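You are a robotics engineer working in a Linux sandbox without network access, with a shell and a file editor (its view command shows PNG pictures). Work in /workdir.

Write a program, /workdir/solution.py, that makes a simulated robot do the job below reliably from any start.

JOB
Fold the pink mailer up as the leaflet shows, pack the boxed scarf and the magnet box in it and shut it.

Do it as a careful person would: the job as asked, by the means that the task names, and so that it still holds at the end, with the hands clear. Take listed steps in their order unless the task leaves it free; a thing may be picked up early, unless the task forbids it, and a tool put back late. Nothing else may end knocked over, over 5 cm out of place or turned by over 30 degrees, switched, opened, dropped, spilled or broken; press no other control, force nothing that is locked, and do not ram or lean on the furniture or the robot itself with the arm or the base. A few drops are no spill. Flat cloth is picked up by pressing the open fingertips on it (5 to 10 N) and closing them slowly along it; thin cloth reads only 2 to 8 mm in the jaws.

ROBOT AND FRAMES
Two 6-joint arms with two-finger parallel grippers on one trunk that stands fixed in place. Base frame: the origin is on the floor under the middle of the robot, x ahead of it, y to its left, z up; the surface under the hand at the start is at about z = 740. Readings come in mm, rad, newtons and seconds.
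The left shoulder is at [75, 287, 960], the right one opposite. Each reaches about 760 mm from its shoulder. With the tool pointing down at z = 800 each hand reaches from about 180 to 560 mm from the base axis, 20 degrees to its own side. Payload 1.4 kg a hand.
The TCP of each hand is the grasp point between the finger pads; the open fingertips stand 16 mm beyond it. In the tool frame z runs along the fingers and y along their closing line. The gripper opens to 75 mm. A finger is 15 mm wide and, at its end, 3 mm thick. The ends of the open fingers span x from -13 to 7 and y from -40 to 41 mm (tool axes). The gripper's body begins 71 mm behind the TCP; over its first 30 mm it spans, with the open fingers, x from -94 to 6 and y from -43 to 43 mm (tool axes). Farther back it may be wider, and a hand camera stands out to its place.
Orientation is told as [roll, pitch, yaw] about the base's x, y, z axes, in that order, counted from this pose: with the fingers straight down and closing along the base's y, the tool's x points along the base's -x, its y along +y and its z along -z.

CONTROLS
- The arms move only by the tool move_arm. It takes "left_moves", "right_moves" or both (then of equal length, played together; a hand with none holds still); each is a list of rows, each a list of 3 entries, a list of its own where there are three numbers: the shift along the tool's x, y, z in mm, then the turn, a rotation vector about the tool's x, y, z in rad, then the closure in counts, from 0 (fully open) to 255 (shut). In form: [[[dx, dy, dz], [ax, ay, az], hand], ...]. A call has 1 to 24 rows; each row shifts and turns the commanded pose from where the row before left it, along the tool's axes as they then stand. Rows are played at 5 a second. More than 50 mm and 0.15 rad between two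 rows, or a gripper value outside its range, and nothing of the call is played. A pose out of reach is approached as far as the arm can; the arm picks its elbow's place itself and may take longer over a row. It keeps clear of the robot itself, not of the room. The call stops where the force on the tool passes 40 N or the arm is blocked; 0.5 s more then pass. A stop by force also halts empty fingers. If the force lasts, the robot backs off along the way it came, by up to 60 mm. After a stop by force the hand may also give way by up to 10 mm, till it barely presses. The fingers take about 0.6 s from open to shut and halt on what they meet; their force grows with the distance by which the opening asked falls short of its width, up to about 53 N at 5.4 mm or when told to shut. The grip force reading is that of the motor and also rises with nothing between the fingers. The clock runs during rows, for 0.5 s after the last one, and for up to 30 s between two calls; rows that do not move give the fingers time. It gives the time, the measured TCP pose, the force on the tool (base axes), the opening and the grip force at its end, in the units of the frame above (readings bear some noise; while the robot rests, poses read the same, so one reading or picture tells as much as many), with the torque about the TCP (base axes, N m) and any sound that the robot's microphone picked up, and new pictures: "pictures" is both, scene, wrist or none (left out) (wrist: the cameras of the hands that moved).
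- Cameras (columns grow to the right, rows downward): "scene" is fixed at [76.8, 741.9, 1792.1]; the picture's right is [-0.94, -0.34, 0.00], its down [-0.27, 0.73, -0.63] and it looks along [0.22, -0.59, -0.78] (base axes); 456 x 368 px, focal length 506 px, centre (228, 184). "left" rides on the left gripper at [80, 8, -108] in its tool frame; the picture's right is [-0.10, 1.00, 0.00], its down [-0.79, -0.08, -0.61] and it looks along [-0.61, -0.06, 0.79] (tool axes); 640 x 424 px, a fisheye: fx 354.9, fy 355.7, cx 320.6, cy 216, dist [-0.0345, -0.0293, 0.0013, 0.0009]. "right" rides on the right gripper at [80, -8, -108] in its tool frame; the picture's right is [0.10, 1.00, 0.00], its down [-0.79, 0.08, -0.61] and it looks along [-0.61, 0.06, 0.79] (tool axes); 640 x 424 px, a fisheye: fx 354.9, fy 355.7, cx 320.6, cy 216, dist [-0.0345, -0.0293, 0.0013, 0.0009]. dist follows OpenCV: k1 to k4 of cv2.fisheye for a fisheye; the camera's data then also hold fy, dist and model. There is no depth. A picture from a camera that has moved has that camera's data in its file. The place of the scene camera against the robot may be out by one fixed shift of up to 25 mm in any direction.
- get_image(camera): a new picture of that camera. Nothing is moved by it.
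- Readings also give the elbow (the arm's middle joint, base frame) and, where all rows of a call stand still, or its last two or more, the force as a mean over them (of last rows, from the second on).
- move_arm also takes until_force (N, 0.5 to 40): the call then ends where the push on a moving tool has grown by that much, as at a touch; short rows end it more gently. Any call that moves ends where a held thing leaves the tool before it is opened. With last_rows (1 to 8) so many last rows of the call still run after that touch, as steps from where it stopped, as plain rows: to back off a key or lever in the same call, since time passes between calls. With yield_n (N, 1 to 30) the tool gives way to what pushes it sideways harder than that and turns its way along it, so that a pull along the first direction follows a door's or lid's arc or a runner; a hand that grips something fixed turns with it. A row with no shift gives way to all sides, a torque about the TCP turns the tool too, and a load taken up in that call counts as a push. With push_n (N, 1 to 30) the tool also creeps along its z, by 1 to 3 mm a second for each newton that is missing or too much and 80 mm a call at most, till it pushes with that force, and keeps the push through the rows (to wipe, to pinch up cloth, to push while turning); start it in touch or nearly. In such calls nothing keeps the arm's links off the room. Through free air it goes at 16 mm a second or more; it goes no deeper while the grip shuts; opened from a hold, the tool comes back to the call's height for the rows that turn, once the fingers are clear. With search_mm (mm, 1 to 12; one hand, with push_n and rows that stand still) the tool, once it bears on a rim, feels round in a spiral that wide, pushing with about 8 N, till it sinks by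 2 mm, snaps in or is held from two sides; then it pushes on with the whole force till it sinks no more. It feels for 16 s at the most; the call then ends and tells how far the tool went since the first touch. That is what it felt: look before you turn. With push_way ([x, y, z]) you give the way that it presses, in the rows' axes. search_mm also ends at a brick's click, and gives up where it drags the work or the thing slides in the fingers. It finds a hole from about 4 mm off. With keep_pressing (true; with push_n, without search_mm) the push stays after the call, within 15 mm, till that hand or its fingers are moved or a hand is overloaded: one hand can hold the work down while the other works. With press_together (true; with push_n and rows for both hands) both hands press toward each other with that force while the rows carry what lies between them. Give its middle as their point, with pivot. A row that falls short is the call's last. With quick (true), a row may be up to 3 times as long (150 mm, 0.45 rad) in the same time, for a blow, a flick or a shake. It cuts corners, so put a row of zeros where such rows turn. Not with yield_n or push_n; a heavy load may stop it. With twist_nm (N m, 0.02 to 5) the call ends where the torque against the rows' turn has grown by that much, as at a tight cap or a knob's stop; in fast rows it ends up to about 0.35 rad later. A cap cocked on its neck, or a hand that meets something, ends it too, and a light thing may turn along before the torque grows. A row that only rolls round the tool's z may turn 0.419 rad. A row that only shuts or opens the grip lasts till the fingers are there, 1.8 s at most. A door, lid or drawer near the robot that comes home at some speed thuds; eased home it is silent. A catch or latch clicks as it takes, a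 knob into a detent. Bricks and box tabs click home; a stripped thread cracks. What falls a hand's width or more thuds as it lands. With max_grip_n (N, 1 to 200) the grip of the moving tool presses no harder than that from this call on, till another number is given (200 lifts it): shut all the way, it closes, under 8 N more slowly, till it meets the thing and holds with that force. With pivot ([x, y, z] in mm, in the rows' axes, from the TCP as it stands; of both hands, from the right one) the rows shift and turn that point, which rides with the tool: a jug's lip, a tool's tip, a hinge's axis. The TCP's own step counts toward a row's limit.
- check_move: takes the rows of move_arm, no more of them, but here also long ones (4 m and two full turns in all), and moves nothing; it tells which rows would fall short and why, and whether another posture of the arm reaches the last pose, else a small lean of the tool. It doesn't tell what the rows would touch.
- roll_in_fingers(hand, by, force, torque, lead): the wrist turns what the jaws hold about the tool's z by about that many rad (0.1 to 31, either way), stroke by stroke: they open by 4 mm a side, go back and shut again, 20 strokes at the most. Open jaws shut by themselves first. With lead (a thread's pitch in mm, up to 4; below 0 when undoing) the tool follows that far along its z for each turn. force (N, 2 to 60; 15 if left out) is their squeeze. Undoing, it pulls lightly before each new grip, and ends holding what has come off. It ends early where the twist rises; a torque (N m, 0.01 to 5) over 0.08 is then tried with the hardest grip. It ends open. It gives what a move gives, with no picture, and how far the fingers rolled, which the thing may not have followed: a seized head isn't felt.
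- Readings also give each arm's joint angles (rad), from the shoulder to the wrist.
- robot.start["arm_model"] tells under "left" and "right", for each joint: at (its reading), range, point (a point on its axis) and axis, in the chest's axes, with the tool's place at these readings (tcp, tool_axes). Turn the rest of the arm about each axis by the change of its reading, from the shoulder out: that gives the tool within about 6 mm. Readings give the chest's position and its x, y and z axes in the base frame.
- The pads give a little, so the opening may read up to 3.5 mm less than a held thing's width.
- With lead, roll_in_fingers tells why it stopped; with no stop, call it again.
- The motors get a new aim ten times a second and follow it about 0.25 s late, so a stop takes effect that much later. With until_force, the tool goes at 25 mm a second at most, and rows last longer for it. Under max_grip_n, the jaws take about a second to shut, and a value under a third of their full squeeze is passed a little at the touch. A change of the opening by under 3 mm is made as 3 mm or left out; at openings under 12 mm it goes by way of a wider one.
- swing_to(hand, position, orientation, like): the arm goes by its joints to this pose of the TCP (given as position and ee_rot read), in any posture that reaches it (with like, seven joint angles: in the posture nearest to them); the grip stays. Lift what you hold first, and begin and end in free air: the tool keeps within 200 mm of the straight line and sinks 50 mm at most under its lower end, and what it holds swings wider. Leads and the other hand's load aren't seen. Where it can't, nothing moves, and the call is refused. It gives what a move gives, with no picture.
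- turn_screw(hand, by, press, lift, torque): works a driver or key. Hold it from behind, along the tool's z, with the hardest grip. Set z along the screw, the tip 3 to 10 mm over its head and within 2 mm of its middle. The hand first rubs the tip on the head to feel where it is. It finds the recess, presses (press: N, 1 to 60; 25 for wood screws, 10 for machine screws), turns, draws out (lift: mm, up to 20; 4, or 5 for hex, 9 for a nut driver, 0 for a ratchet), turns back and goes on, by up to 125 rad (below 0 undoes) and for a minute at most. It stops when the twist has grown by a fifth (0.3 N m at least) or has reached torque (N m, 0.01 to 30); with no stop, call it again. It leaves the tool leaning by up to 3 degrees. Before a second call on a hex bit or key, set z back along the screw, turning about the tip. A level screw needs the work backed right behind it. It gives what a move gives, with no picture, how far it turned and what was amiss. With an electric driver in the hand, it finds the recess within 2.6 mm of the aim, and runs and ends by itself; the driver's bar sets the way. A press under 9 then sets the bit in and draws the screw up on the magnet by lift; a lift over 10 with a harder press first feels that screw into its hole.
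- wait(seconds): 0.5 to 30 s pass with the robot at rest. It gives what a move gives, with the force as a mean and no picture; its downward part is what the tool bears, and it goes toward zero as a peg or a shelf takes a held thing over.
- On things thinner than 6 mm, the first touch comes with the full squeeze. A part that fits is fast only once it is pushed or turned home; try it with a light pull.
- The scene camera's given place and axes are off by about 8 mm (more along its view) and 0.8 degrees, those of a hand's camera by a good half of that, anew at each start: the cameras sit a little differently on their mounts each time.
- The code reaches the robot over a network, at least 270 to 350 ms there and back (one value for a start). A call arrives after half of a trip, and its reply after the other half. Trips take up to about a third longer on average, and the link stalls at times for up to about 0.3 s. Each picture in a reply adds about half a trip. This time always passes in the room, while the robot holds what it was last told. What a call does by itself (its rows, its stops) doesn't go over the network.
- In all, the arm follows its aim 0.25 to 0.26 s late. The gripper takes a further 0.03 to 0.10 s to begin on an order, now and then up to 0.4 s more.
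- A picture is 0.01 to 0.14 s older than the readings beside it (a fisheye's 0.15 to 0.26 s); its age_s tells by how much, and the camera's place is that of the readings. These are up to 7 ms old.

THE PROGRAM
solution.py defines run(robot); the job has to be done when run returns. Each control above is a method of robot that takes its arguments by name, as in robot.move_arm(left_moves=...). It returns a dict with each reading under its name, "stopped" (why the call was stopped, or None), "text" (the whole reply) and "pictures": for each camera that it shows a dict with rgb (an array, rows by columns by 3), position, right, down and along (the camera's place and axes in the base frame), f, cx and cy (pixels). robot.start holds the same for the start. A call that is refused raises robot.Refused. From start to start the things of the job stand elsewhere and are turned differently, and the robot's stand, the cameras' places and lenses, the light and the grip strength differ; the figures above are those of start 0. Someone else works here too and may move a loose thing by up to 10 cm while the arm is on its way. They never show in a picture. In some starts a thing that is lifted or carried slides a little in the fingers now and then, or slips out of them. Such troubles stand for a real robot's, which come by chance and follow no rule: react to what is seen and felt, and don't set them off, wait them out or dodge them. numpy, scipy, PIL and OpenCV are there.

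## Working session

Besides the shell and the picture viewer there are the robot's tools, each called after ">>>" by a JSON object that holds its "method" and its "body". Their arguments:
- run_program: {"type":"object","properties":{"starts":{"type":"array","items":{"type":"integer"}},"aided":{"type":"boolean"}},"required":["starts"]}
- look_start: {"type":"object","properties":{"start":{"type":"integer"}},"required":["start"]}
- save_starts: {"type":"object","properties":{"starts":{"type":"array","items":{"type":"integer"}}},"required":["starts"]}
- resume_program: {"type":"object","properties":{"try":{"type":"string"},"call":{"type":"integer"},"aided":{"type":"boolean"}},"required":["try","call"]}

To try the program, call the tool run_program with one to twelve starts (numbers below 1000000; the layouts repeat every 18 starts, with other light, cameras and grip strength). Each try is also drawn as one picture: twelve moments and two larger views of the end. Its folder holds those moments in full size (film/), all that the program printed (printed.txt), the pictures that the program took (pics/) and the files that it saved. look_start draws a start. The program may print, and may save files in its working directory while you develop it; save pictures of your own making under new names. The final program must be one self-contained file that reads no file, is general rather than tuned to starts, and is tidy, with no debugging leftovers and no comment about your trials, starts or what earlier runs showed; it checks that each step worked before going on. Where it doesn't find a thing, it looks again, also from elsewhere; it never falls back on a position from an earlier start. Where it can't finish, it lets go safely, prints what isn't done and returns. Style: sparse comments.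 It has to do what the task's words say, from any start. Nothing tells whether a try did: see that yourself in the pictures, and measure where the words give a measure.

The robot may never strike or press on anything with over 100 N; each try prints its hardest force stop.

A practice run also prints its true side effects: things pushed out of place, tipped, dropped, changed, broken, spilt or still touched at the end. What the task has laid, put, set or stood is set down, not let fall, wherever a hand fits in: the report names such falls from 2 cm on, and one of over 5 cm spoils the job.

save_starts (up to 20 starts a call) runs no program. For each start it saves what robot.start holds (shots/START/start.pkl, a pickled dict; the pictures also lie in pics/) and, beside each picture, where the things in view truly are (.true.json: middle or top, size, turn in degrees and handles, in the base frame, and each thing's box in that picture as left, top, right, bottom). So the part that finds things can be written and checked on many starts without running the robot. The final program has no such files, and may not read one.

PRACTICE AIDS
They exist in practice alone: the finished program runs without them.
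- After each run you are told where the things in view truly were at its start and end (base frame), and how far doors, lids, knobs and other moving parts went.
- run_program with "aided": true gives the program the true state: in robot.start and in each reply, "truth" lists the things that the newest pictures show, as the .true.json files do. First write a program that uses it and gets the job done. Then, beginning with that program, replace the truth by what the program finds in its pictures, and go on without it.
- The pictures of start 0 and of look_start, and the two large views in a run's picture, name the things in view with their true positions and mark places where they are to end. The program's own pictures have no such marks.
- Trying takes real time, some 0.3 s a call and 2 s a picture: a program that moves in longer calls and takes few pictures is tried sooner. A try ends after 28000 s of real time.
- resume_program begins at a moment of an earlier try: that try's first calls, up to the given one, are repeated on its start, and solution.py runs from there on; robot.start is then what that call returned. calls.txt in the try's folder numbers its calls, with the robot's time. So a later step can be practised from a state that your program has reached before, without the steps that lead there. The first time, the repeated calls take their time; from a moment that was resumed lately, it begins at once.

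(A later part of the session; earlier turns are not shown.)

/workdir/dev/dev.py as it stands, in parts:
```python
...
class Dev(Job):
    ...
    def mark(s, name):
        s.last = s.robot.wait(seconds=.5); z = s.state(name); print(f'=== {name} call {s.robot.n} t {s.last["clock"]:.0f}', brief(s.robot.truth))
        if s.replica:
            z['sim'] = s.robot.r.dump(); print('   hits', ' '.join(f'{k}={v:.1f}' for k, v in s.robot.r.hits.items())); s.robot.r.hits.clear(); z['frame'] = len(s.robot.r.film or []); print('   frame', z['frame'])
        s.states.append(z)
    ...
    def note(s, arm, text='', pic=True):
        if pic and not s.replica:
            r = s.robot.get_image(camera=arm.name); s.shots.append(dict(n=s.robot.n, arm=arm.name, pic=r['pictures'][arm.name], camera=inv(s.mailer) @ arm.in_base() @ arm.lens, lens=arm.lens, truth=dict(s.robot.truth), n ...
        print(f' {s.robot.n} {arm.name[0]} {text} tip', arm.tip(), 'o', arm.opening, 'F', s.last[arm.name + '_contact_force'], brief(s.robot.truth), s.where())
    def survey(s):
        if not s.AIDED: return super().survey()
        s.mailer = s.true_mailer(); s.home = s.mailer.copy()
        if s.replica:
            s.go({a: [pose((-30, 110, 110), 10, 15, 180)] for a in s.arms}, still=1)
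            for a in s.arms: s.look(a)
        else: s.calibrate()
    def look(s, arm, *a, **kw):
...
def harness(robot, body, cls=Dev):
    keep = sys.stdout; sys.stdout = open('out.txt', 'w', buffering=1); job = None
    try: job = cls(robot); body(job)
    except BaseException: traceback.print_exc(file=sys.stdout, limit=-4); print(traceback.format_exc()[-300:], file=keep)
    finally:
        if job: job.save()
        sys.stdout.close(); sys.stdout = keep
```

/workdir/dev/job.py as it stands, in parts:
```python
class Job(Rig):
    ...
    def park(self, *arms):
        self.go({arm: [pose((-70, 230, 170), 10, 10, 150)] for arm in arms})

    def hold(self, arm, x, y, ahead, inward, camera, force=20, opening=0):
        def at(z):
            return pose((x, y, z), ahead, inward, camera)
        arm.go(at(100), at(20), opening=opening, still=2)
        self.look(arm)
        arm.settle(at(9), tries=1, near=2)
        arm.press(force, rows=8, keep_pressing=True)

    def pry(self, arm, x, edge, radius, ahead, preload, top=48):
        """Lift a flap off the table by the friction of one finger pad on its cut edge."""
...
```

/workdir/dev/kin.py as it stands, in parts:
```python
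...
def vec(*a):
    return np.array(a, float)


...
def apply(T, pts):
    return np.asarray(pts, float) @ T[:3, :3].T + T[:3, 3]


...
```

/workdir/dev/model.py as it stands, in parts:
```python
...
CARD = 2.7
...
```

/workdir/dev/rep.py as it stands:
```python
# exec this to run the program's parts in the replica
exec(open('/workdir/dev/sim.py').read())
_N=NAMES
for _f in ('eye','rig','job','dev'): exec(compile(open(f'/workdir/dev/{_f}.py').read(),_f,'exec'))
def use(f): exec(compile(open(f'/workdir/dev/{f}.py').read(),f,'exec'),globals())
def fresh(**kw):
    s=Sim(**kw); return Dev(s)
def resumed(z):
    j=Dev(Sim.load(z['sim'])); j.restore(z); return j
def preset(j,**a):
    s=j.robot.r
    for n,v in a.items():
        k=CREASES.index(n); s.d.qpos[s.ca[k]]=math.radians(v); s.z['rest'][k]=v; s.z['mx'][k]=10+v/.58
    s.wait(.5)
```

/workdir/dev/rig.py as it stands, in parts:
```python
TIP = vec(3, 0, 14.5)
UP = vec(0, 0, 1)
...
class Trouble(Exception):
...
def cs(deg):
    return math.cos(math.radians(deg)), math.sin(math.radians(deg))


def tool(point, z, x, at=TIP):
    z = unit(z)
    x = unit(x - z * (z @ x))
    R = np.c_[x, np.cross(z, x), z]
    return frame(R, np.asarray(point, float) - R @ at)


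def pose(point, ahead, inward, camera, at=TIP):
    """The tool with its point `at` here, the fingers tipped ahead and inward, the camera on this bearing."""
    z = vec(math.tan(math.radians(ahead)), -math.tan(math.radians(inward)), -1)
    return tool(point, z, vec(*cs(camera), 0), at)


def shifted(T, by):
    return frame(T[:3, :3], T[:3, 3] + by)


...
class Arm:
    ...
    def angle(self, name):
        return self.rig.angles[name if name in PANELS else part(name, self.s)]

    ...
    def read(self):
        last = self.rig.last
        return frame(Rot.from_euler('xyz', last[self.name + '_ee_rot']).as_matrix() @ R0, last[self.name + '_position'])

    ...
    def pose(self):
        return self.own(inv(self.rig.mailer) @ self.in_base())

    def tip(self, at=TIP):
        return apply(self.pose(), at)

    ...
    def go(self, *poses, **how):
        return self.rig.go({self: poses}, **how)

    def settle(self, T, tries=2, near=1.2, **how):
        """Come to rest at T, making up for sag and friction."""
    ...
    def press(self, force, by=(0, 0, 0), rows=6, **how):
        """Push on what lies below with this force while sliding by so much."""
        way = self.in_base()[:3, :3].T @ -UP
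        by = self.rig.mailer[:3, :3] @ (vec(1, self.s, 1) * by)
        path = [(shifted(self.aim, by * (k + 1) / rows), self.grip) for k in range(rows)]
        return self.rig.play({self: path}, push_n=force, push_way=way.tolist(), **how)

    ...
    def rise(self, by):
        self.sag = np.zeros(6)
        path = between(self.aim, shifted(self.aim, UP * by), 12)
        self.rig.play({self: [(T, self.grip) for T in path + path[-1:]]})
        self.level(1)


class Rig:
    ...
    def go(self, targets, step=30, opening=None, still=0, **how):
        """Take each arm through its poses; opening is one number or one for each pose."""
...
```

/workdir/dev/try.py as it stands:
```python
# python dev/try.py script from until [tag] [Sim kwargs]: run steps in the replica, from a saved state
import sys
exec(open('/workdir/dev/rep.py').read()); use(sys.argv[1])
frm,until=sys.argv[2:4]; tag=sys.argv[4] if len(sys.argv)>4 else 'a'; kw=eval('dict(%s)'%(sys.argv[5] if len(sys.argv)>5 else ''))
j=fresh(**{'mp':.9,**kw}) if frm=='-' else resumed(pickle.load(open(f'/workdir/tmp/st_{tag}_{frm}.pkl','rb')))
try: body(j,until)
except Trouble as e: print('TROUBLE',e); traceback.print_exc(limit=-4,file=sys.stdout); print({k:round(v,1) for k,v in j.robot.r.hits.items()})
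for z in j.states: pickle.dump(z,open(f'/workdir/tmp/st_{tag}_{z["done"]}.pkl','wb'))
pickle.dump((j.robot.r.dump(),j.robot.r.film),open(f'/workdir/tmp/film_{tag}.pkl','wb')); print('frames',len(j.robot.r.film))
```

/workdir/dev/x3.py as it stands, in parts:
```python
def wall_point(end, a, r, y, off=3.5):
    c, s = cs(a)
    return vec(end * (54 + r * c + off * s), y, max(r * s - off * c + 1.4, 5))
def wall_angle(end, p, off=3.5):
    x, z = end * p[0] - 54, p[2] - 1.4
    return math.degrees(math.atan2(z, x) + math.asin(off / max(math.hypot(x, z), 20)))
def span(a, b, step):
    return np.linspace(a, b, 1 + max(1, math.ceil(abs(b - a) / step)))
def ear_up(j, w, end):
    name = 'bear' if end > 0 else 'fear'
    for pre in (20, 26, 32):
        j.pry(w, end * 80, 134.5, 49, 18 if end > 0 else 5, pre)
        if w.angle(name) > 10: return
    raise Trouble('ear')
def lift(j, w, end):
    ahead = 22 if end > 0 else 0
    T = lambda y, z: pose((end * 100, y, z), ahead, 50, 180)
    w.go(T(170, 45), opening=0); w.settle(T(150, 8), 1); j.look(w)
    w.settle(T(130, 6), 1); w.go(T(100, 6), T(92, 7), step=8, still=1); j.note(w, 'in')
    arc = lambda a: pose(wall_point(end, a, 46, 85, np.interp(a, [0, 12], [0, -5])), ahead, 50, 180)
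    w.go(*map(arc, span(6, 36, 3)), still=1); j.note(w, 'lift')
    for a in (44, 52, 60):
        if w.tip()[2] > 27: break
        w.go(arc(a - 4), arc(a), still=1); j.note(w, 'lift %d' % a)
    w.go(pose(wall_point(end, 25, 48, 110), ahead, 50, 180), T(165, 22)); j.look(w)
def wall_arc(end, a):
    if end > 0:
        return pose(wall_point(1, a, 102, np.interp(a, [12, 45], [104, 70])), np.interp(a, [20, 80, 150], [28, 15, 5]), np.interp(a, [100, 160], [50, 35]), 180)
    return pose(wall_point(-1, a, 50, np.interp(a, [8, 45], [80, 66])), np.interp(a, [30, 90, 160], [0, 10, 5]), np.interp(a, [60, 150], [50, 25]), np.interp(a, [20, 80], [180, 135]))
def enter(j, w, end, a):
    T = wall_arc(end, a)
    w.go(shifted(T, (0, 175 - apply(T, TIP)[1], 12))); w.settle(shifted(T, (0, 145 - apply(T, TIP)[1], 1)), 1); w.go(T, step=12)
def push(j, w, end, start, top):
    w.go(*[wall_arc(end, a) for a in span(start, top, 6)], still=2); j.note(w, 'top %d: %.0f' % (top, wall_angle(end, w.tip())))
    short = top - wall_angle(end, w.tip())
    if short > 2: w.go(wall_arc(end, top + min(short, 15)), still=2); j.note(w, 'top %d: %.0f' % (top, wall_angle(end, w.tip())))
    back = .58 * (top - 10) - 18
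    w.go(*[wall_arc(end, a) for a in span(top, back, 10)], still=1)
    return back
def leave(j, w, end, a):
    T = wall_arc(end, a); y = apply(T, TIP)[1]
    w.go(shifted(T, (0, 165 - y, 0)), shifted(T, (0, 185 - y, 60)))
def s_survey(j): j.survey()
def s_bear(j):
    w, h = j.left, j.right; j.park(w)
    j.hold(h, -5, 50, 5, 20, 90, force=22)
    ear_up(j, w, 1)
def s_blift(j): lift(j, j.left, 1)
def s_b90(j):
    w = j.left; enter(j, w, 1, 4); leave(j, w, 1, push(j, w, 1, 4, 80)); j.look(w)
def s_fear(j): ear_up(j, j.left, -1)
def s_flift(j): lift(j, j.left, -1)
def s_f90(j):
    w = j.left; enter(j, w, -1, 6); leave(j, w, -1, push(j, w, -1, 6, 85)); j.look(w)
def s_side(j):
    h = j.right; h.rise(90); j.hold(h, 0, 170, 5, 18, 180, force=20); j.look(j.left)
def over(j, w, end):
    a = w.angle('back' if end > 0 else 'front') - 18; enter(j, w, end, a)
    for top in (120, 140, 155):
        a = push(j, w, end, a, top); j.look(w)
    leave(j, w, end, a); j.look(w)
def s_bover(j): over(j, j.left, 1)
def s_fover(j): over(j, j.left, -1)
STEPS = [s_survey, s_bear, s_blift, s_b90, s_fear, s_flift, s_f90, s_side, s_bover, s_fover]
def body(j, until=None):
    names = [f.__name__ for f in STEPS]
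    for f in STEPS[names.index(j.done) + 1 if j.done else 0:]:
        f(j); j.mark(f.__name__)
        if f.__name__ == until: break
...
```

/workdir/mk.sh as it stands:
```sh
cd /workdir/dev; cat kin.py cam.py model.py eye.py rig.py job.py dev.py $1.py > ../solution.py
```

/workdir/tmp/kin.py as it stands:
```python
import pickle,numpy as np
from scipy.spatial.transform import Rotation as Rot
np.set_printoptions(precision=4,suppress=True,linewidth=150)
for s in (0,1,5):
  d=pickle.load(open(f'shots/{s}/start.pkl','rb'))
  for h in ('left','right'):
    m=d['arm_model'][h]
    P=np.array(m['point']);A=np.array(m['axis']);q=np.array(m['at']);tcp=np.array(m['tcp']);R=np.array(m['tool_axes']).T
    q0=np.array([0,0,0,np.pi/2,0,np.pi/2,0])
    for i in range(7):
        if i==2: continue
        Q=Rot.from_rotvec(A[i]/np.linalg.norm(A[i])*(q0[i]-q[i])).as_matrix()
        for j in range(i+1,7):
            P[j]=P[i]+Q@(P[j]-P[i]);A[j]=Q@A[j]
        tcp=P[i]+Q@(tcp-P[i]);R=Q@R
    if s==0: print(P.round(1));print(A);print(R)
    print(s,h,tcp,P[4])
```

```bash
cd /workdir && python - <<'E'
import re
s=open('dev/x3.py').read()
a=s.index('def wall_arc'); b=s.index('def body')
s=s[:a]+'''def wall_arc(end, a):
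    if end > 0:
        return pose(wall_point(1, a, 102, np.interp(a, [60, 110], [96, 80])), np.interp(a, [20, 80, 150], [30, 15, 5]), np.interp(a, [4, 20, 110, 160], [54, 64, 64, 50]), 180)
    return pose(wall_point(-1, a, 48, 58), np.interp(a, [30, 90, 160], [48, 35, 8]), np.interp(a, [30, 90], [5, 20]), 90)
def enter(j, w, end, a):
    T = wall_arc(end, a); out = vec(0, 55, 0) if end > 0 else vec(-35, 0, 0)
    w.go(shifted(T, out * 1.3 + UP * (12 if end > 0 else 50))); w.settle(shifted(T, out + UP), 1); j.look(w); w.go(T, step=12)
def push(j, w, end, start, top):
    w.go(*[wall_arc(end, a) for a in span(start, top, 6)], still=2); j.note(w, 'top %d: %.0f' % (top, wall_angle(end, w.tip())))
    short = top - wall_angle(end, w.tip())
    if short > 2: w.go(wall_arc(end, top + min(short, 15)), still=2); j.note(w, 'top %d: %.0f' % (top, wall_angle(end, w.tip())))
    back = .58 * (top - 10) - 15
    w.go(*[wall_arc(end, a) for a in span(top, back, 10)], still=1)
    return back
def leave(j, w, end, a):
    T = wall_arc(end, a); y = apply(T, TIP)[1]
    if end > 0: w.go(shifted(T, (0, 165 - y, 0)), shifted(T, (0, 185 - y, 60)))
    else: w.go(shifted(T, (-20, 0, 10)), shifted(T, (-20, 40, 70)))
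def slide(j, h, x):
    by = x - j.mailer[0, 3]
    if abs(by) < 8: return
    h.press(7, rows=3); a = h.read()[:3, 3]
    h.press(7, by=(by + 8 * np.sign(by), 0, 0), rows=4 + int(abs(by) / 6)); h.press(7, by=(-8 * np.sign(by), 0, 0), rows=3)
    j.mailer = shifted(j.mailer, (h.read()[:3, 3] - a) * [1, 1, 0]); h.rise(20); j.look(h, drift=12)
def s_survey(j): j.survey()
def s_bear(j):
    w, h = j.left, j.right; j.park(w)
    j.hold(h, 0, 45, 5, 20, 90, force=22)
    if j.mailer[0, 3] > 440: slide(j, h, 436); j.hold(h, 0, 45, 5, 20, 90, force=22)
    ear_up(j, w, 1)
def s_blift(j): lift(j, j.left, 1)
def s_b90(j):
    w = j.left; enter(j, w, 1, 4); j.a = push(j, w, 1, 4, 80); j.look(w)
def side(j):
    h = j.right; h.rise(90); j.hold(h, 0, 170, 5, 18, 180, force=20); j.look(j.left)
def over(j, w, end):
    a = 28
    for top in (120, 140, 155):
        a = push(j, w, end, a, top); j.look(w)
    leave(j, w, end, a); j.look(w)
def s_bover(j): side(j); over(j, j.left, 1)
def s_slide(j):
    w, h = j.left, j.right; j.park(w); h.rise(90); j.hold(h, -5, 50, 12, 22, 90, force=22)
    if j.mailer[0, 3] < 425: slide(j, h, 436); j.hold(h, -5, 50, 12, 22, 90, force=22)
def s_fear(j): ear_up(j, j.left, -1)
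def s_flift(j): lift(j, j.left, -1)
def s_f90(j):
    w = j.left; w.go(pose((-130, 150, 70), 25, 25, 135)); enter(j, w, -1, 6); push(j, w, -1, 6, 80); j.look(w)
def s_fover(j): side(j); over(j, j.left, -1)
STEPS = [s_survey, s_bear, s_blift, s_b90, s_bover, s_slide, s_fear, s_flift, s_f90, s_fover]
'''+s[b:]
s=s.replace("if w.tip()[2] > 27: break","if w.tip()[2] > 30: break")
open('dev/x3.py','w').write(s)
E
time python dev/try.py x3 - s_fover a "at=(381,20)" 2>&1 | cut -c1-220
```

```text
 2 l look  tip [-41.5 107.4  96.7] moved [-11.4  -3.6 -15. ]  M [381.  20.] -0 tilt 0
 3 r look  tip [-17.4 102.4 135.6] moved [ 12.4 -10.   24.1]  M [381.  20.] -0 tilt 0
=== s_survey call 4 t 3 
   hits 
   frame 7
 7 r look  tip [ 0.3 46.8 23.2] moved [-0.   0.6  1.1]  M [381.  20.] -0 tilt 0
 12 l look  tip [ 88.9 106.4  22.6] moved [ 0.7  1.4 -0.1]  M [381.  20.] -0 tilt 0
 17 l pried tip [89.9 81.8 42.3] o 75.2 F [-2.7, 8.1, 1.7] bearL51 M [382.  20.] -0 tilt 0
 19 l look  tip [ 87.2 113.4  48.3] moved [-0.7 -0.5  0.5] bearL24 M [382.  20.] -0 tilt 0
=== s_bear call 20 t 27 bearL24
   hits r_finger_0:floor=25.0 l_finger_0:table=6.2 l_finger_0:bearL=7.4
   frame 88
 24 l look  tip [ 98.9 149.2   9.6] moved [-1.1 -0.4  0.6] bearL24 M [382.  21.] -0 tilt 0
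 26 l in tip [99.5 93.4  4.9] o 0 F [8.4, 3.9, -1.2] bearL50 M [382.  21.] -0 tilt 0
 27 l lift tip [93.1 91.2 23. ] o 0 F [8.5, 2.2, -7.1] back26 bearL55 M [382.  21.] -0 tilt 0
 28 l lift 44 tip [89.1 91.8 27.8] o 0 F [9.8, 2.9, -6.0] back34 bearL53 M [382.  21.] -0 tilt 0
 29 l lift 52 tip [84.6 92.3 31.9] o 0 F [10.7, 3.5, -5.5] back43 bearL52 M [382.  21.] -0 tilt 0
 31 l look  tip [101.8 165.2  21.2] moved [0.3 0.1 1.2] back16 bearL26 M [382.  21.] -0 tilt 0
=== s_blift call 32 t 42 back16 bearL26
   hits r_finger_0:floor=27.1 l_finger_0:bearL=4.9 l_finger_1:bearL=2.6
   frame 133
 35 l look  tip [155.9 151.2   5.6] moved [-0.1  0.2 -0.8] back16 bearL26 M [382.  21.] -0 tilt 0
 37 l top 80: 75 tip [81.4 94.6 88.6] o 0 F [9.7, 2.5, -6.7] back67 bearL26 wingL53 M [387.  22.] -3 tilt 0
 38 l top 80: 82 tip [70.3 93.3 90.4] o 0 F [11.1, 5.1, -5.1] back73 bearL26 wingL57 M [387.  22.] -3 tilt 0
 40 l look  tip [136.9 101.   40.8] moved [-8.5  5.1 -0.3] back32 bearL26 wingL28 M [387.  22.] -3 tilt 0
=== s_b90 call 41 t 54 back32 bearL26 wingL28
   hits r_finger_0:floor=27.5 l_finger_0:table=4.1 l_finger_1:wingL=4.1 l_finger_0:wingL=3.7
   frame 170
 44 r look  tip [ -0.4 172.7  22.2] moved [ 0.5  0.1 -0.3] back32 bearL26 wingL28 M [385.  21.] -3 tilt 0
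 48 l look  tip [139.2 101.6  40.8] moved [1.2 0.6 0.2] back32 bearL26 wingL28 M [385.  22.] -3 tilt 0
 49 l top 120: 119 tip [ 8.7 82.1 89.7] o 0 F [11.4, 7.5, -1.0] back104 lid8 bearL26 outerL-5 wingL78 fearR2 outerR2 M [382.  22.] -2 tilt 2
 51 l look  tip [127.1  91.3  73.8] moved [ 5.4 -3.6 -0.6] back51 bearL26 wingL40 M [382.  23.] -1 tilt 0
 52 l top 140: 140 tip [-19.5  81.9  67.9] o 0 F [9.8, 6.6, -1.2] back124 lid11 bearL12 outerL-7 topL3 innerL2 wingL79 fearR2 bearR-2 outerR2 M [379.  22.] -1 tilt 2
 54 l look  tip [109.3  93.6  87.3] moved [ 3.9 -1.6  0.8] back63 bearL26 wingL41 M [379.  23.] -1 tilt 0
 55 l top 155: 154 tip [-32.7  82.1  47.9] o 0 F [2.7, 6.9, 7.4] back134 lid18 wingL81 bearR-2 M [373.  22.] 2 tilt 0
 57 l look  tip [103.3  88.6  94.2] moved [ 9.6 -3.8  0.6] back69 lid5 bearL26 wingL42 M [373.  22.] 2 tilt 0
 59 l look  tip [ 94.4 183.5 148.3] moved [ 0.1 -1.3 -0.7] back70 lid5 bearL26 wingL42 M [373.  22.] 2 tilt 0
=== s_bover call 60 t 90 back70 lid5 bearL26 wingL42
   hits r_finger_0:floor=19.8 r_finger_0:innerR=24.7 l_finger_0:wingL=6.0 r_finger_0:topR=4.3
   frame 306
 64 r look  tip [-7.3 48.2 22.7] moved [ 2.2 -2.6  0.7] back70 lid5 bearL26 wingL42 M [373.  18.] 2 tilt 0
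 72 r look  tip [-4.9 56.9 15.9] moved [ 6.4 -0.4 -1.2] back70 lid5 bearL26 wingL42 M [431.  26.] 6 tilt 0
 74 r look  tip [-8.6 54.9 23. ] moved [-0.1  0.4  0.9] back70 lid5 bearL26 wingL42 M [431.  26.] 6 tilt 0
=== s_slide call 78 t 119 back70 lid5 bearL26 wingL42
   hits r_finger_0:topR=5.1 r_finger_0:innerR=18.6 r_finger_0:floor=26.4
   frame 404
 80 l look  tip [-73.3 107.1  18.9] moved [-2.2  2.5 -0.1] back70 lid5 bearL26 wingL42 M [432.  26.] 5 tilt 0
 85 l pried tip [-70.3  79.6  40.4] o 75.2 F [-1.3, 7.2, 1.4] back70 lid5 fearL52 bearL26 wingL42 M [433.  27.] 5 tilt 0
 87 l look  tip [-72.5 113.2  47.2] moved [-1.3 -0.7  0.1] back70 lid5 fearL25 bearL26 wingL42 M [433.  27.] 5 tilt 0
=== s_fear call 88 t 132 back70 lid5 fearL25 bearL26 wingL42
   hits r_finger_0:floor=28.3 l_finger_0:table=10.9 l_finger_0:fearL=7.4
   frame 446
 92 l look  tip [-100.5  151.3    7.6] moved [-0.8  0.7 -0.2] back70 lid5 fearL25 bearL26 wingL42 M [434.  27.] 5 tilt 0
 95 l in tip [-100.4   93.3    5.9] o 0 F [3.8, 5.3, 4.4] back70 lid5 fearL51 bearL26 wingL42 M [434.  27.] 6 tilt 0
 96 l lift tip [-93.8  90.6  22. ] o 0 F [-4.7, 1.1, -7.4] front26 back70 lid5 fearL61 bearL26 wingL42 M [435.  27.] 6 tilt 0
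 97 l lift 44 tip [-90.   91.3  25.7] o 0 F [-5.1, 1.7, -7.2] front32 back70 lid5 fearL62 bearL26 wingL42 M [435.  27.] 5 tilt 0
 98 l lift 52 tip [-85.7  91.9  29. ] o 0 F [-5.4, 2.5, -6.6] front38 back70 lid5 fearL63 bearL26 wingL42 M [436.  27.] 5 tilt 0
 99 l lift 60 tip [-80.6  92.   32.7] o 0 F [-8.3, 3.4, -3.1] front46 back70 lid5 fearL64 bearL26 wingL42 M [437.  27.] 5 tilt 0
 101 l look  tip [-105.4  161.4   19.9] moved [-5.9 -3.7  0.4] front20 back70 lid5 fearL31 bearL26 wingL42 M [437.  28.] 4 tilt 0
=== s_flift call 102 t 149 front21 back70 lid5 fearL31 bearL26 wingL42
   hits r_finger_0:floor=28.1 l_finger_0:fearL=9.8 l_finger_1:fearL=7.6
   frame 498
   ! 104 stopped in row 9 (left) by force
   ! 105 stopped in row 1 (left) by force
   ! 106 stopped in row 1 (left) by force
 107 l look  tip [-115.6   47.6   70.5] moved [-0.7  0.4 -0.4] front21 back70 lid5 fearL31 bearL26 wingL42 M [438.  28.] 5 tilt 0
   ! 108 stopped in row 2 (left) by force
   ! 109 stopped in row 1 (left) by force
 109 l top 80: 53 tip [-102.6   32.1   61.1] o 0 F [0.8, -0.3, -0.8] front20 back70 lid5 fearL31 bearL26 wingL42 M [438.  28.] 5 tilt 0
 110 l top 80: 88 tip [-58.7  37.1  37.9] o 0 F [-4.5, 2.5, -1.9] front21 back70 lid5 fearL31 bearL26 wingL42 M [438.  28.] 5 tilt 0
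   ! 111 stopped in row 6 (left) by force
 112 l look  tip [-96.1  35.9  19.8] moved [ 0.3  1.  -0.2] front20 back70 lid5 fearL31 bearL26 wingL42 M [438.  28.] 5 tilt 0
=== s_f90 call 113 t 162 front20 back70 lid5 fearL31 bearL26 wingL42
   hits r_finger_0:floor=26.4 l_cam:slab=23.8 l_motor:slab=85.9 l_finger_0:front=0.6
   frame 528
 116 r look  tip [ -1.9 172.3  22.3] moved [ 3.9 -3.  -0.2] front21 back70 lid5 fearL31 bearL26 wingL42 M [433.  24.] 4 tilt 0
 120 l look  tip [-91.2  37.2  19.1] moved [ 4.4  0.5 -0.6] front20 back70 lid5 fearL31 bearL26 wingL42 M [433.  25.] 4 tilt 0
   ! 121 stopped in row 1 (left) by force
 121 l top 120: 32 tip [-89.3  24.3  19.4] o 0 F [0.3, -0.9, -0.3] front21 back70 lid5 fearL31 bearL26 wingL42 M [433.  25.] 4 tilt 0
 122 l top 120: 146 tip [-25.4  35.9  24.8] o 0 F [-8.2, 4.1, 1.9] front21 back70 lid5 fearL31 bearL26 wingL42 M [433.  25.] 4 tilt 0
 124 l look  tip [-97.5  39.7  21.5] moved [-0.2 -0.5  1. ] front20 back70 lid5 fearL31 bearL26 wingL42 M [433.  26.] 4 tilt 0
 125 l top 140: 153 tip [-22.2  35.9  21.4] o 0 F [-8.3, 4.0, 1.9] front21 back70 lid5 fearL31 bearL26 wingL42 M [433.  27.] 4 tilt 0
 127 l look  tip [-88.8  37.9  27.8] moved [ 0.4 -0.6  0.1] front21 back70 lid5 fearL31 bearL26 wingL42 M [433.  27.] 4 tilt 0
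 128 l top 155: 173 tip [-14.5  36.2   9.9] o 0 F [-8.9, 3.7, 1.9] front20 back70 lid5 fearL31 bearL26 wingL42 M [433.  27.] 4 tilt 0
 130 l look  tip [-83.   36.2  31.8] moved [-0.9 -0.7 -0.7] front21 back70 lid5 fearL31 bearL26 wingL42 M [433.  27.] 4 tilt 0
 132 l look  tip [-96.3  73.3 105.9] moved [ 0.4 -0.8 -0.7] front20 back70 lid5 fearL31 bearL26 wingL42 M [433.  28.] 4 tilt 0
=== s_fover call 133 t 196 front20 back70 lid5 fearL31 bearL26 wingL42
   hits r_finger_0:floor=20.9 l_finger_0:front=0.1 r_finger_0:innerR=24.3 l_motor:slab=97.9
   frame 650
frames 650
real	0m47.698s
user	0m47.485s
sys	0m0.109s
```

```bash
cd /workdir && cat > dev/x3.py <<'E'

def wall_axes(end, a):
    c, s = cs(a)
    return vec(end * c, 0, s), vec(-end * s, 0, c)
def wall_point(end, a, r, y, off=3.5):
    u, n = wall_axes(end, a)
    return np.maximum(vec(54 * end, y, CARD / 2) + r * u - off * n, [-1e3, -1e3, 5])
def wall_angle(end, p, off=3.5):
    x, z = end * p[0] - 54, p[2] - 1.4
    return math.degrees(math.atan2(z, x) + math.asin(off / max(math.hypot(x, z), 20)))
def span(a, b, step):
    return np.linspace(a, b, 1 + max(1, math.ceil(abs(b - a) / step)))
def ear_up(j, w, end):
    name = 'bear' if end > 0 else 'fear'
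    for pre in (20, 26, 32):
        j.pry(w, end * 80, 134.5, 49, 18 if end > 0 else 5, pre)
        if w.angle(name) > 10: return
    raise Trouble('ear')
def under_ear(end, a, y, off):
    u, n = wall_axes(end, a)
    k = np.interp(a, [0, 80], [-.25, .45] if end > 0 else [0, .9])
    return tool(wall_point(end, a, 45, y, off), -(vec(0, .77, 0) + .64 * n + k * u), -end * u)
def lift(j, w, end):
    w.go(shifted(under_ear(end, 0, 170, 0), 40 * UP), opening=0); w.settle(shifted(under_ear(end, 0, 150, 0), 3 * UP), 1); j.look(w)
    w.settle(under_ear(end, 0, 130, -4.5), 1); w.go(under_ear(end, 0, 100, -4.5), under_ear(end, 0, 92, -5.5), step=8, still=1); j.note(w, 'in')
    for lo, hi in ((3, 30), (34, 55), (60, 80)):
        w.go(*[under_ear(end, a, 85, np.interp(a, [0, 12], [-4, -8])) for a in span(lo, hi, 4)], still=1); j.note(w, 'lift')
    w.go(*[under_ear(end, a, y, 0) for a, y in ((70, 95), (55, 115), (45, 165))]); w.go(shifted(w.aim * 0 + under_ear(end, 45, 175, 0), 40 * UP)); j.look(w)
def wall_arc(end, a):
    if end > 0:
        return pose(wall_point(1, a, 95, 66), np.interp(a, [20, 80, 150], [20, 10, 5]), np.interp(a, [15, 30, 110, 160], [58, 66, 64, 45]), 180)
    return pose(wall_point(-1, a, np.interp(a, [20, 90], [42, 48]), 55), np.interp(a, [30, 90, 160], [38, 30, 8]), np.interp(a, [30, 90], [5, 15]), 90)
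def enter(j, w, end, a):
    T = wall_arc(end, a); out = vec(0, 85, 0) if end > 0 else vec(-25, 0, 0)
    w.go(shifted(T, out * 1.2 + UP * (30 if end > 0 else 60))); w.settle(shifted(T, out + UP), 1); j.look(w); w.go(T, step=12)
def push(j, w, end, start, top):
    w.go(*[wall_arc(end, a) for a in span(start, top, 6)], still=2); j.note(w, 'top %d: %.0f' % (top, wall_angle(end, w.tip())))
    short = top - wall_angle(end, w.tip())
    if short > 2: w.go(wall_arc(end, top + min(short, 15)), still=2); j.note(w, 'top %d: %.0f' % (top, wall_angle(end, w.tip())))
    back = .58 * (top - 10) - 20
    w.go(*[wall_arc(end, a) for a in span(top, back, 10)], still=1)
    return back
def leave(j, w, end, a):
    T = wall_arc(end, a); y = apply(T, TIP)[1]
    if end > 0: w.go(shifted(T, (0, 165 - y, 0)), shifted(T, (0, 185 - y, 60)))
    else: w.go(shifted(T, (-20, 0, 10)), shifted(T, (-20, 40, 70)))
def slide(j, h, x):
    by = x - j.mailer[0, 3]
    if abs(by) < 8: return
    h.press(7, rows=3); a = h.read()[:3, 3]
    h.press(7, by=(by + 8 * np.sign(by), 0, 0), rows=4 + int(abs(by) / 6)); h.press(7, by=(-8 * np.sign(by), 0, 0), rows=3)
    j.mailer = shifted(j.mailer, (h.read()[:3, 3] - a) * [1, 1, 0]); h.rise(20); j.look(h, drift=12)
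def s_survey(j): j.survey()
def s_bear(j):
    w, h = j.left, j.right; j.park(w)
    j.hold(h, -5, 50, 5, 20, 90, force=22)
    if j.mailer[0, 3] > 440: slide(j, h, 436); j.hold(h, -5, 50, 5, 20, 90, force=22)
    ear_up(j, w, 1)
def s_blift(j): lift(j, j.left, 1)
def side(j):
    h = j.right; h.rise(90); j.hold(h, 0, 170, 5, 18, 180, force=20)
def over(j, w, end):
    a = 14; enter(j, w, end, a)
    for top in (125, 145, 165):
        a = push(j, w, end, a, top); j.look(w)
    leave(j, w, end, a); j.look(w)
def s_bover(j): side(j); over(j, j.left, 1)
def s_slide(j):
    w, h = j.left, j.right; j.park(w); h.rise(90); j.hold(h, -5, 50, 12, 22, 90, force=22)
    if j.mailer[0, 3] < 425: slide(j, h, 436); j.hold(h, -5, 50, 12, 22, 90, force=22)
def s_fear(j): ear_up(j, j.left, -1)
def s_flift(j): lift(j, j.left, -1)
def s_fover(j): side(j); j.left.go(pose((-120, 150, 90), 20, 20, 135)); over(j, j.left, -1)
STEPS = [s_survey, s_bear, s_blift, s_bover, s_slide, s_fear, s_flift, s_fover]
def body(j, until=None):
    names = [f.__name__ for f in STEPS]
    for f in STEPS[names.index(j.done) + 1 if j.done else 0:]:
        f(j); j.mark(f.__name__)
        if f.__name__ == until: break
def run(robot): harness(robot, body)
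E
time python dev/try.py x3 - s_fover a "at=(381,20)" 2>&1 | cut -c1-200 | tail -n +10
```

```text
=== s_bear call 20 t 27 bearL24
   hits r_finger_0:floor=24.9 l_finger_0:table=6.2 l_finger_0:bearL=7.4
   frame 88
 24 l look  tip [ 97.8 149.2   9.6] moved [-1.  -0.4  0.7] bearL24 M [382.  21.] -0 tilt 0
 26 l in tip [98.2 93.3  4.6] o 0 F [9.0, 3.9, -1.8] bearL49 M [382.  21.] -0 tilt 0
 27 l lift tip [92.6 91.3 23.3] o 0 F [9.9, 3.2, -5.3] back25 bearL52 M [382.  21.] -0 tilt 0
 28 l lift tip [79.2 92.3 37.7] o 0 F [9.5, 3.7, -4.4] back48 bearL56 M [382.  21.] -0 tilt 0
 29 l lift tip [61.1 92.1 45.5] o 0 F [8.9, 3.3, -4.0] back70 bearL68 M [382.  21.] -0 tilt 0
 32 l look  tip [ 85.8 175.3  69.5] moved [-0.2  0.2  1. ] back30 bearL34 M [382.  21.] -0 tilt 0
=== s_blift call 33 t 45 back30 bearL34
   hits r_finger_0:floor=26.4 l_finger_0:bearL=5.2 l_finger_1:bearL=2.0
   frame 144
 36 r look  tip [ -1.4 171.7  22.6] moved [-0.5 -0.8  0. ] back30 bearL34 M [382.  20.] -0 tilt 0
 42 l look  tip [147.8 151.1  20.8] moved [ 0.5 -0.5 -0.5] back30 bearL34 M [382.  22.] -0 tilt 0
 44 l top 125: 123 tip [ 7.6 69.1 80.5] o 0 F [10.2, 9.3, 0.6] back115 bearL26 outerL-11 wingL-22 fearR9 bearR-12 outerR9 M [362.  21.] 7 tilt 9
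 45 l top 125: 126 tip [ 2.7 67.7 77.1] o 0 F [7.9, 4.4, 0.4] back101 bearL26 outerL-4 wingL-4 fearR2 bearR-3 outerR2 M [349.  20.] 11 tilt 4
 47 l look  tip [164.7  34.1  65.6] moved [ 44.5 -31.7   0.8] back58 bearL34 wingL-4 M [348.  20.] 11 tilt 0
 48 l top 145: 142 tip [-17.1  63.1  61.9] o 0 F [6.7, 0.1, -2.5] back135 lid20 wingL-4 bearR-3 M [341.  20.] 14 tilt 0
 49 l top 145: 144 tip [-20.5  62.4  59.2] o 0 F [5.4, 1.5, 1.2] back136 lid24 wingL-4 bearR-4 M [341.  20.] 14 tilt 0
 51 l look  tip [116.3  59.2  77.3] moved [ 9.2 -6.5 -1.7] back71 lid8 bearL28 wingL-4 M [341.  20.] 14 tilt 0
 52 l top 165: 151 tip [-18.8  54.4  46. ] o 0 F [20.4, 12.9, 21.8] back134 lid52 wingL-4 bearR-2 M [339.  19.] 15 tilt 0
   ! 53 stopped in row 1 (left) by force
 53 l top 165: 154 tip [-18.9  52.8  41.4] o 0 F [0.6, 1.1, -1.5] back134 lid62 wingL-4 bearR-2 M [340.  19.] 15 tilt 0
 55 l look  tip [91.2 65.2 86.3] moved [ 0.  -0.5 -1. ] back73 lid32 bearL28 wingL-4 M [340.  19.] 15 tilt 0
 57 l look  tip [ 87.6 181.4 144.5] moved [-2.2 -3.4  1.1] back73 lid32 bearL28 wingL-4 M [340.  20.] 15 tilt 0
=== s_bover call 58 t 91 back73 lid32 bearL28 wingL-4
   hits r_finger_0:floor=22.5 r_finger_0:innerR=25.2 l_finger_2:wingL=6.9 l_rail:wingL=2.5 l_finger_1:wingL=0.5 l_finger_0:wingL=6.3 l_finger_0:back=9.0 l_finger_0:lid=8.9 l_cam:slab=43.8
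   frame 314
 62 r look  tip [-48.2 132.8  22.7] moved [-38.7  82.9   0.2] back98 lid64 bearL27 outerL-2 wingL-4 M [331. 109.] 30 tilt 1
 70 r look  tip [-58.8 151.   12.6] moved [-47.9  92.1  -2.1] back75 lid37 bearL28 wingL-4 M [364. 243.] 42 tilt 0
TROUBLE the right arm does not reach [ -8.  53. 114.]
Traceback (most recent call last):
  File "job", line 21, in hold
  File "rig", line 110, in go
  File "rig", line 154, in go
  File "rig", line 96, in route
Trouble: the right arm does not reach [ -8.  53. 114.]
{'r_finger_0:innerR': np.float64(23.9), 'r_rail:tuck': np.float64(1.1), 'r_finger_1:wingR': np.float64(2.6), 'r_finger_2:tuck': np.float64(2.9), 'r_finger_0:wingR': np.float64(0.2), 'r_finger_2:wingR'
frames 396
real	0m33.552s
user	0m33.534s
sys	0m0.079s
```

```bash
cd /workdir && python - <<'E'
s=open('dev/x3.py').read()
s=s.replace("for top in (125, 145, 165):","for top in (100, 118, 135, 150, 165):")
s=s.replace("STEPS = [s_survey, s_bear, s_blift, s_bover, s_slide, s_fear, s_flift, s_fover]","def s_side(j): side(j)\nSTEPS = [s_survey, s_bear, s_blift, s_side, s_bover]")
s=s.replace("def s_bover(j): side(j); over","def s_bover(j): over")
s=s.replace("min(short, 15)","min(short, 6)").replace("slide(j, h, 436); j.hold(h, -5, 50, 5","slide(j, h, 420); j.hold(h, -5, 50, 5")
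open('dev/x4.py','w').write(s)
E
sh mk.sh x4
```

```text
(no output)
```

>>> {"method": "run_program", "body": {"starts": [2,13], "aided": true}}

```text
start 2: the program ran to its end; ended at 133 s after 78 calls; force stops 0; side effects: mailer right inner is still touched; picture: runs/014_start2/film.png
truly, at the start (base frame, mm): pink mailer middle [381.0, -30.0, 741.0], turned -90.0 degrees; boxed scarf middle [441.0, 331.0, 749.0], turned -101.0 degrees; pink mailer inside top [385.0, -30.0, 743.0], turned -90.0 degrees; magnet box middle [411.0, -353.0, 748.0], turned -110.0 degrees; pink mailer right front ear middle [298.0, -139.0, 741.0], turned to -0.0 degrees (shut 90.0, open 0.0); pink mailer left front ear middle [298.0, 79.0, 741.0], turned to -0.0 degrees (shut 90.0, open 0.0); pink mailer left wall top middle [381.0, 123.0, 741.0], turned to 0.0 degrees (shut 90.0, open 0.0); pink mailer left inner wall middle [381.0, 156.0, 741.0], turned to 0.0 degrees (shut 90.0, open 0.0); pink mailer left outer wall middle [381.0, 89.0, 741.0], turned to -0.0 degrees (shut 90.0, open 0.0); pink mailer right outer wall middle [381.0, -149.0, 741.0], turned to -0.0 degrees (shut 90.0, open 0.0); pink mailer right wall top middle [381.0, -183.0, 741.0], turned to 0.0 degrees (shut 90.0, open 0.0); pink mailer right inner wall middle [381.0, -216.0, 741.0], turned to 0.0 degrees (shut 90.0, open 0.0); pink mailer front wall middle [297.0, -30.0, 741.0], turned to 0.0 degrees (shut 90.0, open 0.0); pink mailer left back ear middle [464.0, 79.0, 741.0], turned to 0.0 degrees (shut 90.0, open 0.0); pink mailer right back ear middle [464.0, -139.0, 741.0], turned to 0.0 degrees (shut 90.0, open 0.0); pink mailer back wall middle [466.0, -30.0, 741.0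], turned to -0.0 degrees (shut 90.0, open 0.0)
truly, at the end (base frame, mm): pink mailer middle [382.0, -29.0, 742.0], turned -90.0 degrees; boxed scarf middle [441.0, 331.0, 749.0], turned -101.0 degrees; pink mailer inside top [386.0, -29.0, 743.0], turned -90.0 degrees; magnet box middle [411.0, -353.0, 748.0], turned -110.0 degrees; pink mailer right inner wall middle [382.0, -215.0, 741.0], turned to 0.8 degrees (shut 90.0, open 0.0); pink mailer right wall top middle [382.0, -181.0, 741.0], turned to -0.7 degrees (shut 90.0, open 0.0); pink mailer right outer wall middle [382.0, -148.0, 741.0], turned to -0.0 degrees (shut 90.0, open 0.0); pink mailer right front ear middle [299.0, -137.0, 742.0], turned to 0.0 degrees (shut 90.0, open 0.0); pink mailer right back ear middle [465.0, -137.0, 742.0], turned to 0.0 degrees (shut 90.0, open 0.0); pink mailer left back ear middle [465.0, 74.0, 757.0], turned to 41.6 degrees (shut 90.0, open 0.0); pink mailer left inner wall middle [382.0, 158.0, 742.0], turned to 0.0 degrees (shut 90.0, open 0.0); pink mailer left wall top middle [382.0, 124.0, 742.0], turned to -0.0 degrees (shut 90.0, open 0.0); pink mailer right lid wing middle [550.0, -128.0, 742.0], turned to 0.0 degrees (shut 90.0, open 0.0); pink mailer left outer wall middle [382.0, 90.0, 742.0], turned to 0.0 degrees (shut 90.0, open 0.0); pink mailer front wall middle [297.0, -29.0, 742.0], turned to 0.0 degrees (shut 90.0, open 0.0); pink mailer left lid wing middle [549.0, 71.0, 742.0], turned to -0.0 degrees (shut 90.0, open 0.0)
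truly, parts that move: pink mailer right front ear turns from 90 (shut) to 0 (open) degrees: -0 at the start, -0 to -0 on the way, 0 at the end; pink mailer left front ear turns from 90 (shut) to 0 (open) degrees: -0 at the start, -0 to -0 on the way, -0 at the end; pink mailer left wall top turns from 90 (shut) to 0 (open) degrees: 0 at the start, 0 to 0 on the way, -0 at the end; pink mailer left inner wall turns from 90 (shut) to 0 (open) degrees: 0 at the start, 0 to 0 on the way, 0 at the end; pink mailer left outer wall turns from 90 (shut) to 0 (open) degrees: -0 at the start, -0 to -0 on the way, 0 at the end; pink mailer right outer wall turns from 90 (shut) to 0 (open) degrees: -0 at the start, -0 to -0 on the way, -0 at the end; pink mailer right wall top turns from 90 (shut) to 0 (open) degrees: 0 at the start, -0.7 to 0 on the way, -0.7 at the end; pink mailer right inner wall turns from 90 (shut) to 0 (open) degrees: 0 at the start, 0 to 0.8 on the way, 0.8 at the end

start 13: the program ran to its end; ended at 97 s after 61 calls; force stops 0; side effects: mailer right inner is still touched; picture: runs/014_start13/film.png
truly, at the start (base frame, mm): pink mailer middle [481.0, 20.0, 741.0], turned -90.0 degrees; boxed scarf middle [505.0, 341.0, 749.0], turned -107.0 degrees; pink mailer inside top [485.0, 20.0, 743.0], turned -90.0 degrees; magnet box middle [543.0, -303.0, 748.0], turned -86.0 degrees; pink mailer left inner wall middle [481.0, 206.0, 741.0], turned to 0.0 degrees (shut 90.0, open 0.0); pink mailer left front ear middle [398.0, 129.0, 741.0], turned to -0.0 degrees (shut 90.0, open 0.0); pink mailer right inner wall middle [481.0, -166.0, 741.0], turned to 0.0 degrees (shut 90.0, open 0.0)
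truly, at the end (base frame, mm): pink mailer middle [456.0, 28.0, 742.0], turned -92.0 degrees; boxed scarf middle [505.0, 341.0, 749.0], turned -107.0 degrees; pink mailer inside top [460.0, 28.0, 743.0], turned -92.0 degrees; magnet box middle [543.0, -303.0, 748.0], turned -86.0 degrees; pink mailer right inner wall middle [451.0, -158.0, 741.0], turned to 0.6 degrees (shut 90.0, open 0.0); pink mailer right wall top middle [452.0, -125.0, 741.0], turned to -0.5 degrees (shut 90.0, open 0.0); pink mailer right outer wall middle [453.0, -91.0, 741.0], turned to -0.0 degrees (shut 90.0, open 0.0); pink mailer left back ear middle [542.0, 128.0, 758.0], turned to 41.8 degrees (shut 90.0, open 0.0); pink mailer right front ear middle [370.0, -78.0, 742.0], turned to 0.0 degrees (shut 90.0, open 0.0); pink mailer left inner wall middle [461.0, 214.0, 742.0], turned to -0.0 degrees (shut 90.0, open 0.0); pink mailer right back ear middle [536.0, -83.0, 742.0], turned to 0.0 degrees (shut 90.0, open 0.0); pink mailer left wall top middle [461.0, 181.0, 742.0], turned to -0.0 degrees (shut 90.0, open 0.0); pink mailer left outer wall middle [460.0, 147.0, 742.0], turned to 0.0 degrees (shut 90.0, open 0.0); pink mailer left lid wing middle [627.0, 123.0, 742.0], turned to 0.0 degrees (shut 90.0, open 0.0); pink mailer right lid wing middle [621.0, -76.0, 742.0], turned to 0.0 degrees (shut 90.0, open 0.0); pink mailer left front ear middle [376.0, 139.0, 742.0], turned to 0.3 degrees (shut 90.0, open 0.0)
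truly, parts that move: pink mailer left inner wall turns from 90 (shut) to 0 (open) degrees: 0 at the start, 0 to 0 on the way, -0 at the end; pink mailer left front ear turns from 90 (shut) to 0 (open) degrees: -0 at the start, -0 to 0.3 on the way, 0.3 at the end; pink mailer right inner wall turns from 90 (shut) to 0 (open) degrees: 0 at the start, 0 to 0.6 on the way, 0.6 at the end; pink mailer left outer wall turns from 90 (shut) to 0 (open) degrees: -0 at the start, -0 to 0.1 on the way, 0 at the end; pink mailer left wall top turns from 90 (shut) to 0 (open) degrees: 0 at the start, 0 to 0 on the way, -0 at the end; pink mailer right outer wall turns from 90 (shut) to 0 (open) degrees: -0 at the start, -0 to -0 on the way, -0 at the end; pink mailer right wall top turns from 90 (shut) to 0 (open) degrees: 0 at the start, -0.5 to 0 on the way, -0.5 at the end; pink mailer right front ear turns from 90 (shut) to 0 (open) degrees: -0 at the start, -0 to -0 on the way, 0 at the end
go
    legs = {arm: arm.route(poses, step) for arm, poses in targets.items()}
                 ~~~~~~~~~^^^^^^^^^^^^^
  File "solution.py", line 469, in route
    raise Trouble(f'the {self.name} arm does not reach {T[:3, 3].round()}')
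<run_path>.Trouble: the left arm does not reach [147. 181.  59.]
```

```bash
cd /workdir; cut -c1-190 runs/014_start2/out.txt | head -48; echo; cut -c1-190 runs/014_start13/out.txt | head -30
```

```text
 7 l look 318/345 tip [-28.5 119.8 104.3] moved [ 3.   7.3 -5.9]  M [381.0, -30.0] 0 tilt 0
 8 r look 330/348 tip [-31.1 111.  109.1] moved [-0.  -1.3 -1. ]  M [381.0, -30.0] 0 tilt 0
=== s_survey call 9 t 10 
 12 r look 224/226 tip [-6.8 52.8 21.3] moved [-1.   0.7 -0.8]  M [381.0, -30.0] 0 tilt 0
 17 l look 224/230 tip [ 89.4 104.9  26.1] moved [1.9 0.5 4. ]  M [381.0, -30.0] 0 tilt 0
 23 l pried tip [88.2 81.3 42.6] o 75.1 F [-1.1, 4.5, 0.4] bearL45 M [381.0, -30.0] 0 tilt 0
 25 l look 216/222 tip [ 87.2 114.6  45. ] moved [-1.2 -1.  -1.5] bearL19 M [381.0, -30.0] 0 tilt 0
=== s_bear call 26 t 39 bearL19
 30 l look 160/169 tip [ 99.4 147.   12.6] moved [ 0.9 -3.2  4. ] bearL19 M [381.0, -30.0] 0 tilt 0
 34 l in tip [98.  94.7  4.2] o 0.0 F [-4.5, 1.8, 3.6] bearL49 M [381.0, -30.0] 0 tilt 0
 36 l lift tip [89.9 91.1 21.2] o 0.0 F [5.5, 1.6, -5.7] bearL70 back5 M [381.0, -30.0] 0 tilt 0
 38 l lift tip [72.7 87.  38.1] o 0.0 F [4.2, 0.6, -4.3] bearL88 M [382.0, -30.0] 0 tilt 0
 40 l lift tip [54.2 85.3 44.2] o 0.0 F [3.0, -1.1, -3.8] bearL47 M [382.0, -30.0] 0 tilt 0
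 43 l look 248/284 tip [ 88.  175.3  68.1] moved [-5.6 -2.5 -2.1] bearL42 M [382.0, -29.0] 0 tilt 0
=== s_blift call 44 t 64 bearL42
 47 r look 306/331 tip [  2.7 166.3  22.3] moved [ 2.4 -4.2  1.7] bearL42 M [382.0, -29.0] 0 tilt 0
=== s_side call 50 t 77 bearL42
 54 l look 116/118 tip [150.5 152.3  19.5] moved [3.7 0.4 1.6] bearL42 M [382.0, -29.0] 0 tilt 0
 57 l top 100: 101 tip [40.4 66.8 93. ] o 0.0 F [3.5, -0.9, -3.7] bearL42 M [382.0, -29.0] 0 tilt 0
 59 l look 96/101 tip [137.3  66.5  45.2] moved [ 0.5 -0.9 -1.2] bearL42 M [382.0, -29.0] 0 tilt 0
 61 l top 118: 118 tip [12.3 66.9 86.5] o 0.0 F [4.7, -0.1, -3.6] bearL42 M [382.0, -29.0] 0 tilt 0
 63 l look 118/120 tip [127.1  66.7  58.9] moved [-0.4  0.1 -0.8] bearL42 M [382.0, -29.0] 0 tilt 0
 65 l top 135: 134 tip [-9.5 65.2 71.8] o 0.0 F [3.9, -0.2, -3.1] bearL42 M [382.0, -29.0] 0 tilt 0
 67 l look 162/169 tip [116.   66.4  72.6] moved [-0.3 -0.1 -0.3] bearL42 M [382.0, -29.0] 0 tilt 0
 69 l top 150: 149 tip [-24.9  65.4  52.8] o 0.0 F [4.8, 0.1, -3.6] bearL42 M [382.0, -29.0] 0 tilt 0
 71 l look 170/174 tip [104.9  66.5  81.5] moved [-0.2 -0.2 -0.1] bearL42 M [382.0, -29.0] 0 tilt 0
 73 l top 165: 164 tip [-37.9  65.4  30.6] o 0.0 F [1.1, 0.9, 3.5] bearL42 M [382.0, -29.0] 0 tilt 0
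 75 l look 198/201 tip [91.6 66.8 87.1] moved [-0.3 -0.4  0.1] bearL42 M [382.0, -29.0] 0 tilt 0
 77 l look 175/182 tip [ 92.8 182.8 143. ] moved [-1.1 -3.2  0.7] bearL42 M [382.0, -29.0] 0 tilt 0
=== s_bover call 78 t 132 bearL42

 7 l look 284/314 tip [-29.7 119.6  98.8] moved [ 0.9  8.5 -8.5]  M [481.0, 20.0] 0 tilt 0
 8 r look 300/328 tip [-28.5 113.  110. ] moved [ 0.4 -0.7 -0.8]  M [481.0, 20.0] 0 tilt 0
=== s_survey call 9 t 11 
 12 r look 209/224 tip [-7.8 55.2 21.8] moved [-3.2  0.1 -0.7]  M [481.0, 20.0] 0 tilt 0
 20 r look 204/214 tip [-32.6  59.4   4.8] moved [-7.2  0.4 -1.2]  M [455.0, 27.0] -2 tilt 0
 22 r look 207/222 tip [-6.7 52.1 25.4] moved [-1.4 -2.4  1.1]  M [455.0, 27.0] -2 tilt 0
 27 l look 148/167 tip [ 89.2 112.1  26.8] moved [2.5 4.4 4.4]  M [456.0, 28.0] -2 tilt 0
 33 l pried tip [89.6 80.2 41.9] o 74.9 F [0.7, 4.8, 0.7] bearL44 M [456.0, 28.0] -2 tilt 0
 35 l look 150/167 tip [ 85.  116.9  43.2] moved [-1.1 -0.  -1.7] bearL18 M [456.0, 28.0] -2 tilt 0
=== s_bear call 36 t 58 bearL18
 40 l look 138/152 tip [100. 147.  13.] moved [ 1.2 -3.   4.6] bearL18 M [456.0, 28.0] -2 tilt 0
 44 l in tip [98.1 94.3  4.2] o 0.0 F [-8.1, 1.9, 2.5] bearL49 M [456.0, 28.0] -2 tilt 0
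 46 l lift tip [88.1 92.  21.4] o 0.0 F [7.8, 2.2, -5.8] bearL67 back4 M [456.0, 28.0] -2 tilt 0
 48 l lift tip [69.9 87.9 37.8] o 0.0 F [6.4, 1.3, -3.4] bearL88 M [456.0, 28.0] -2 tilt 0
 50 l lift tip [50.7 87.2 44.9] o 0.0 F [5.5, -0.2, -5.0] bearL47 M [456.0, 28.0] -2 tilt 0
 53 l look 220/252 tip [ 82.3 173.   67.1] moved [-5.  -4.  -2.1] bearL42 M [456.0, 28.0] -2 tilt 0
=== s_blift call 54 t 83 bearL42
 57 r look 262/298 tip [  1.6 172.4  24.6] moved [ 3.1 -4.2  1. ] bearL42 M [456.0, 28.0] -2 tilt 0
=== s_side call 61 t 97 bearL42
Traceback (most recent call last):
  File "solution.py", line 753, in enter
    w.go(shifted(T, out * 1.2 + UP * (30 if end > 0 else 60))); w.settle(shifted(T, out + UP), 1); j.look(w); w.go(T, step=12)
    ~~~~^^^^^^^^^^^^^^^^^^^^^^^^^^^^^^^^^^^^^^^^^^^^^^^^^^^^^^
  File "solution.py", line 483, in go
    return self.rig.go({self: poses}, **how)
           ~~~~~~~~~~~^^^^^^^^^^^^^^^^^^^^^^
  File "solution.py", line 527, in go
    legs = {arm: arm.route(poses, step) for arm, poses in targets.items()}
                 ~~~~~~~~~^^^^^^^^^^^^^
  File "solution.py", line 469, in route
```

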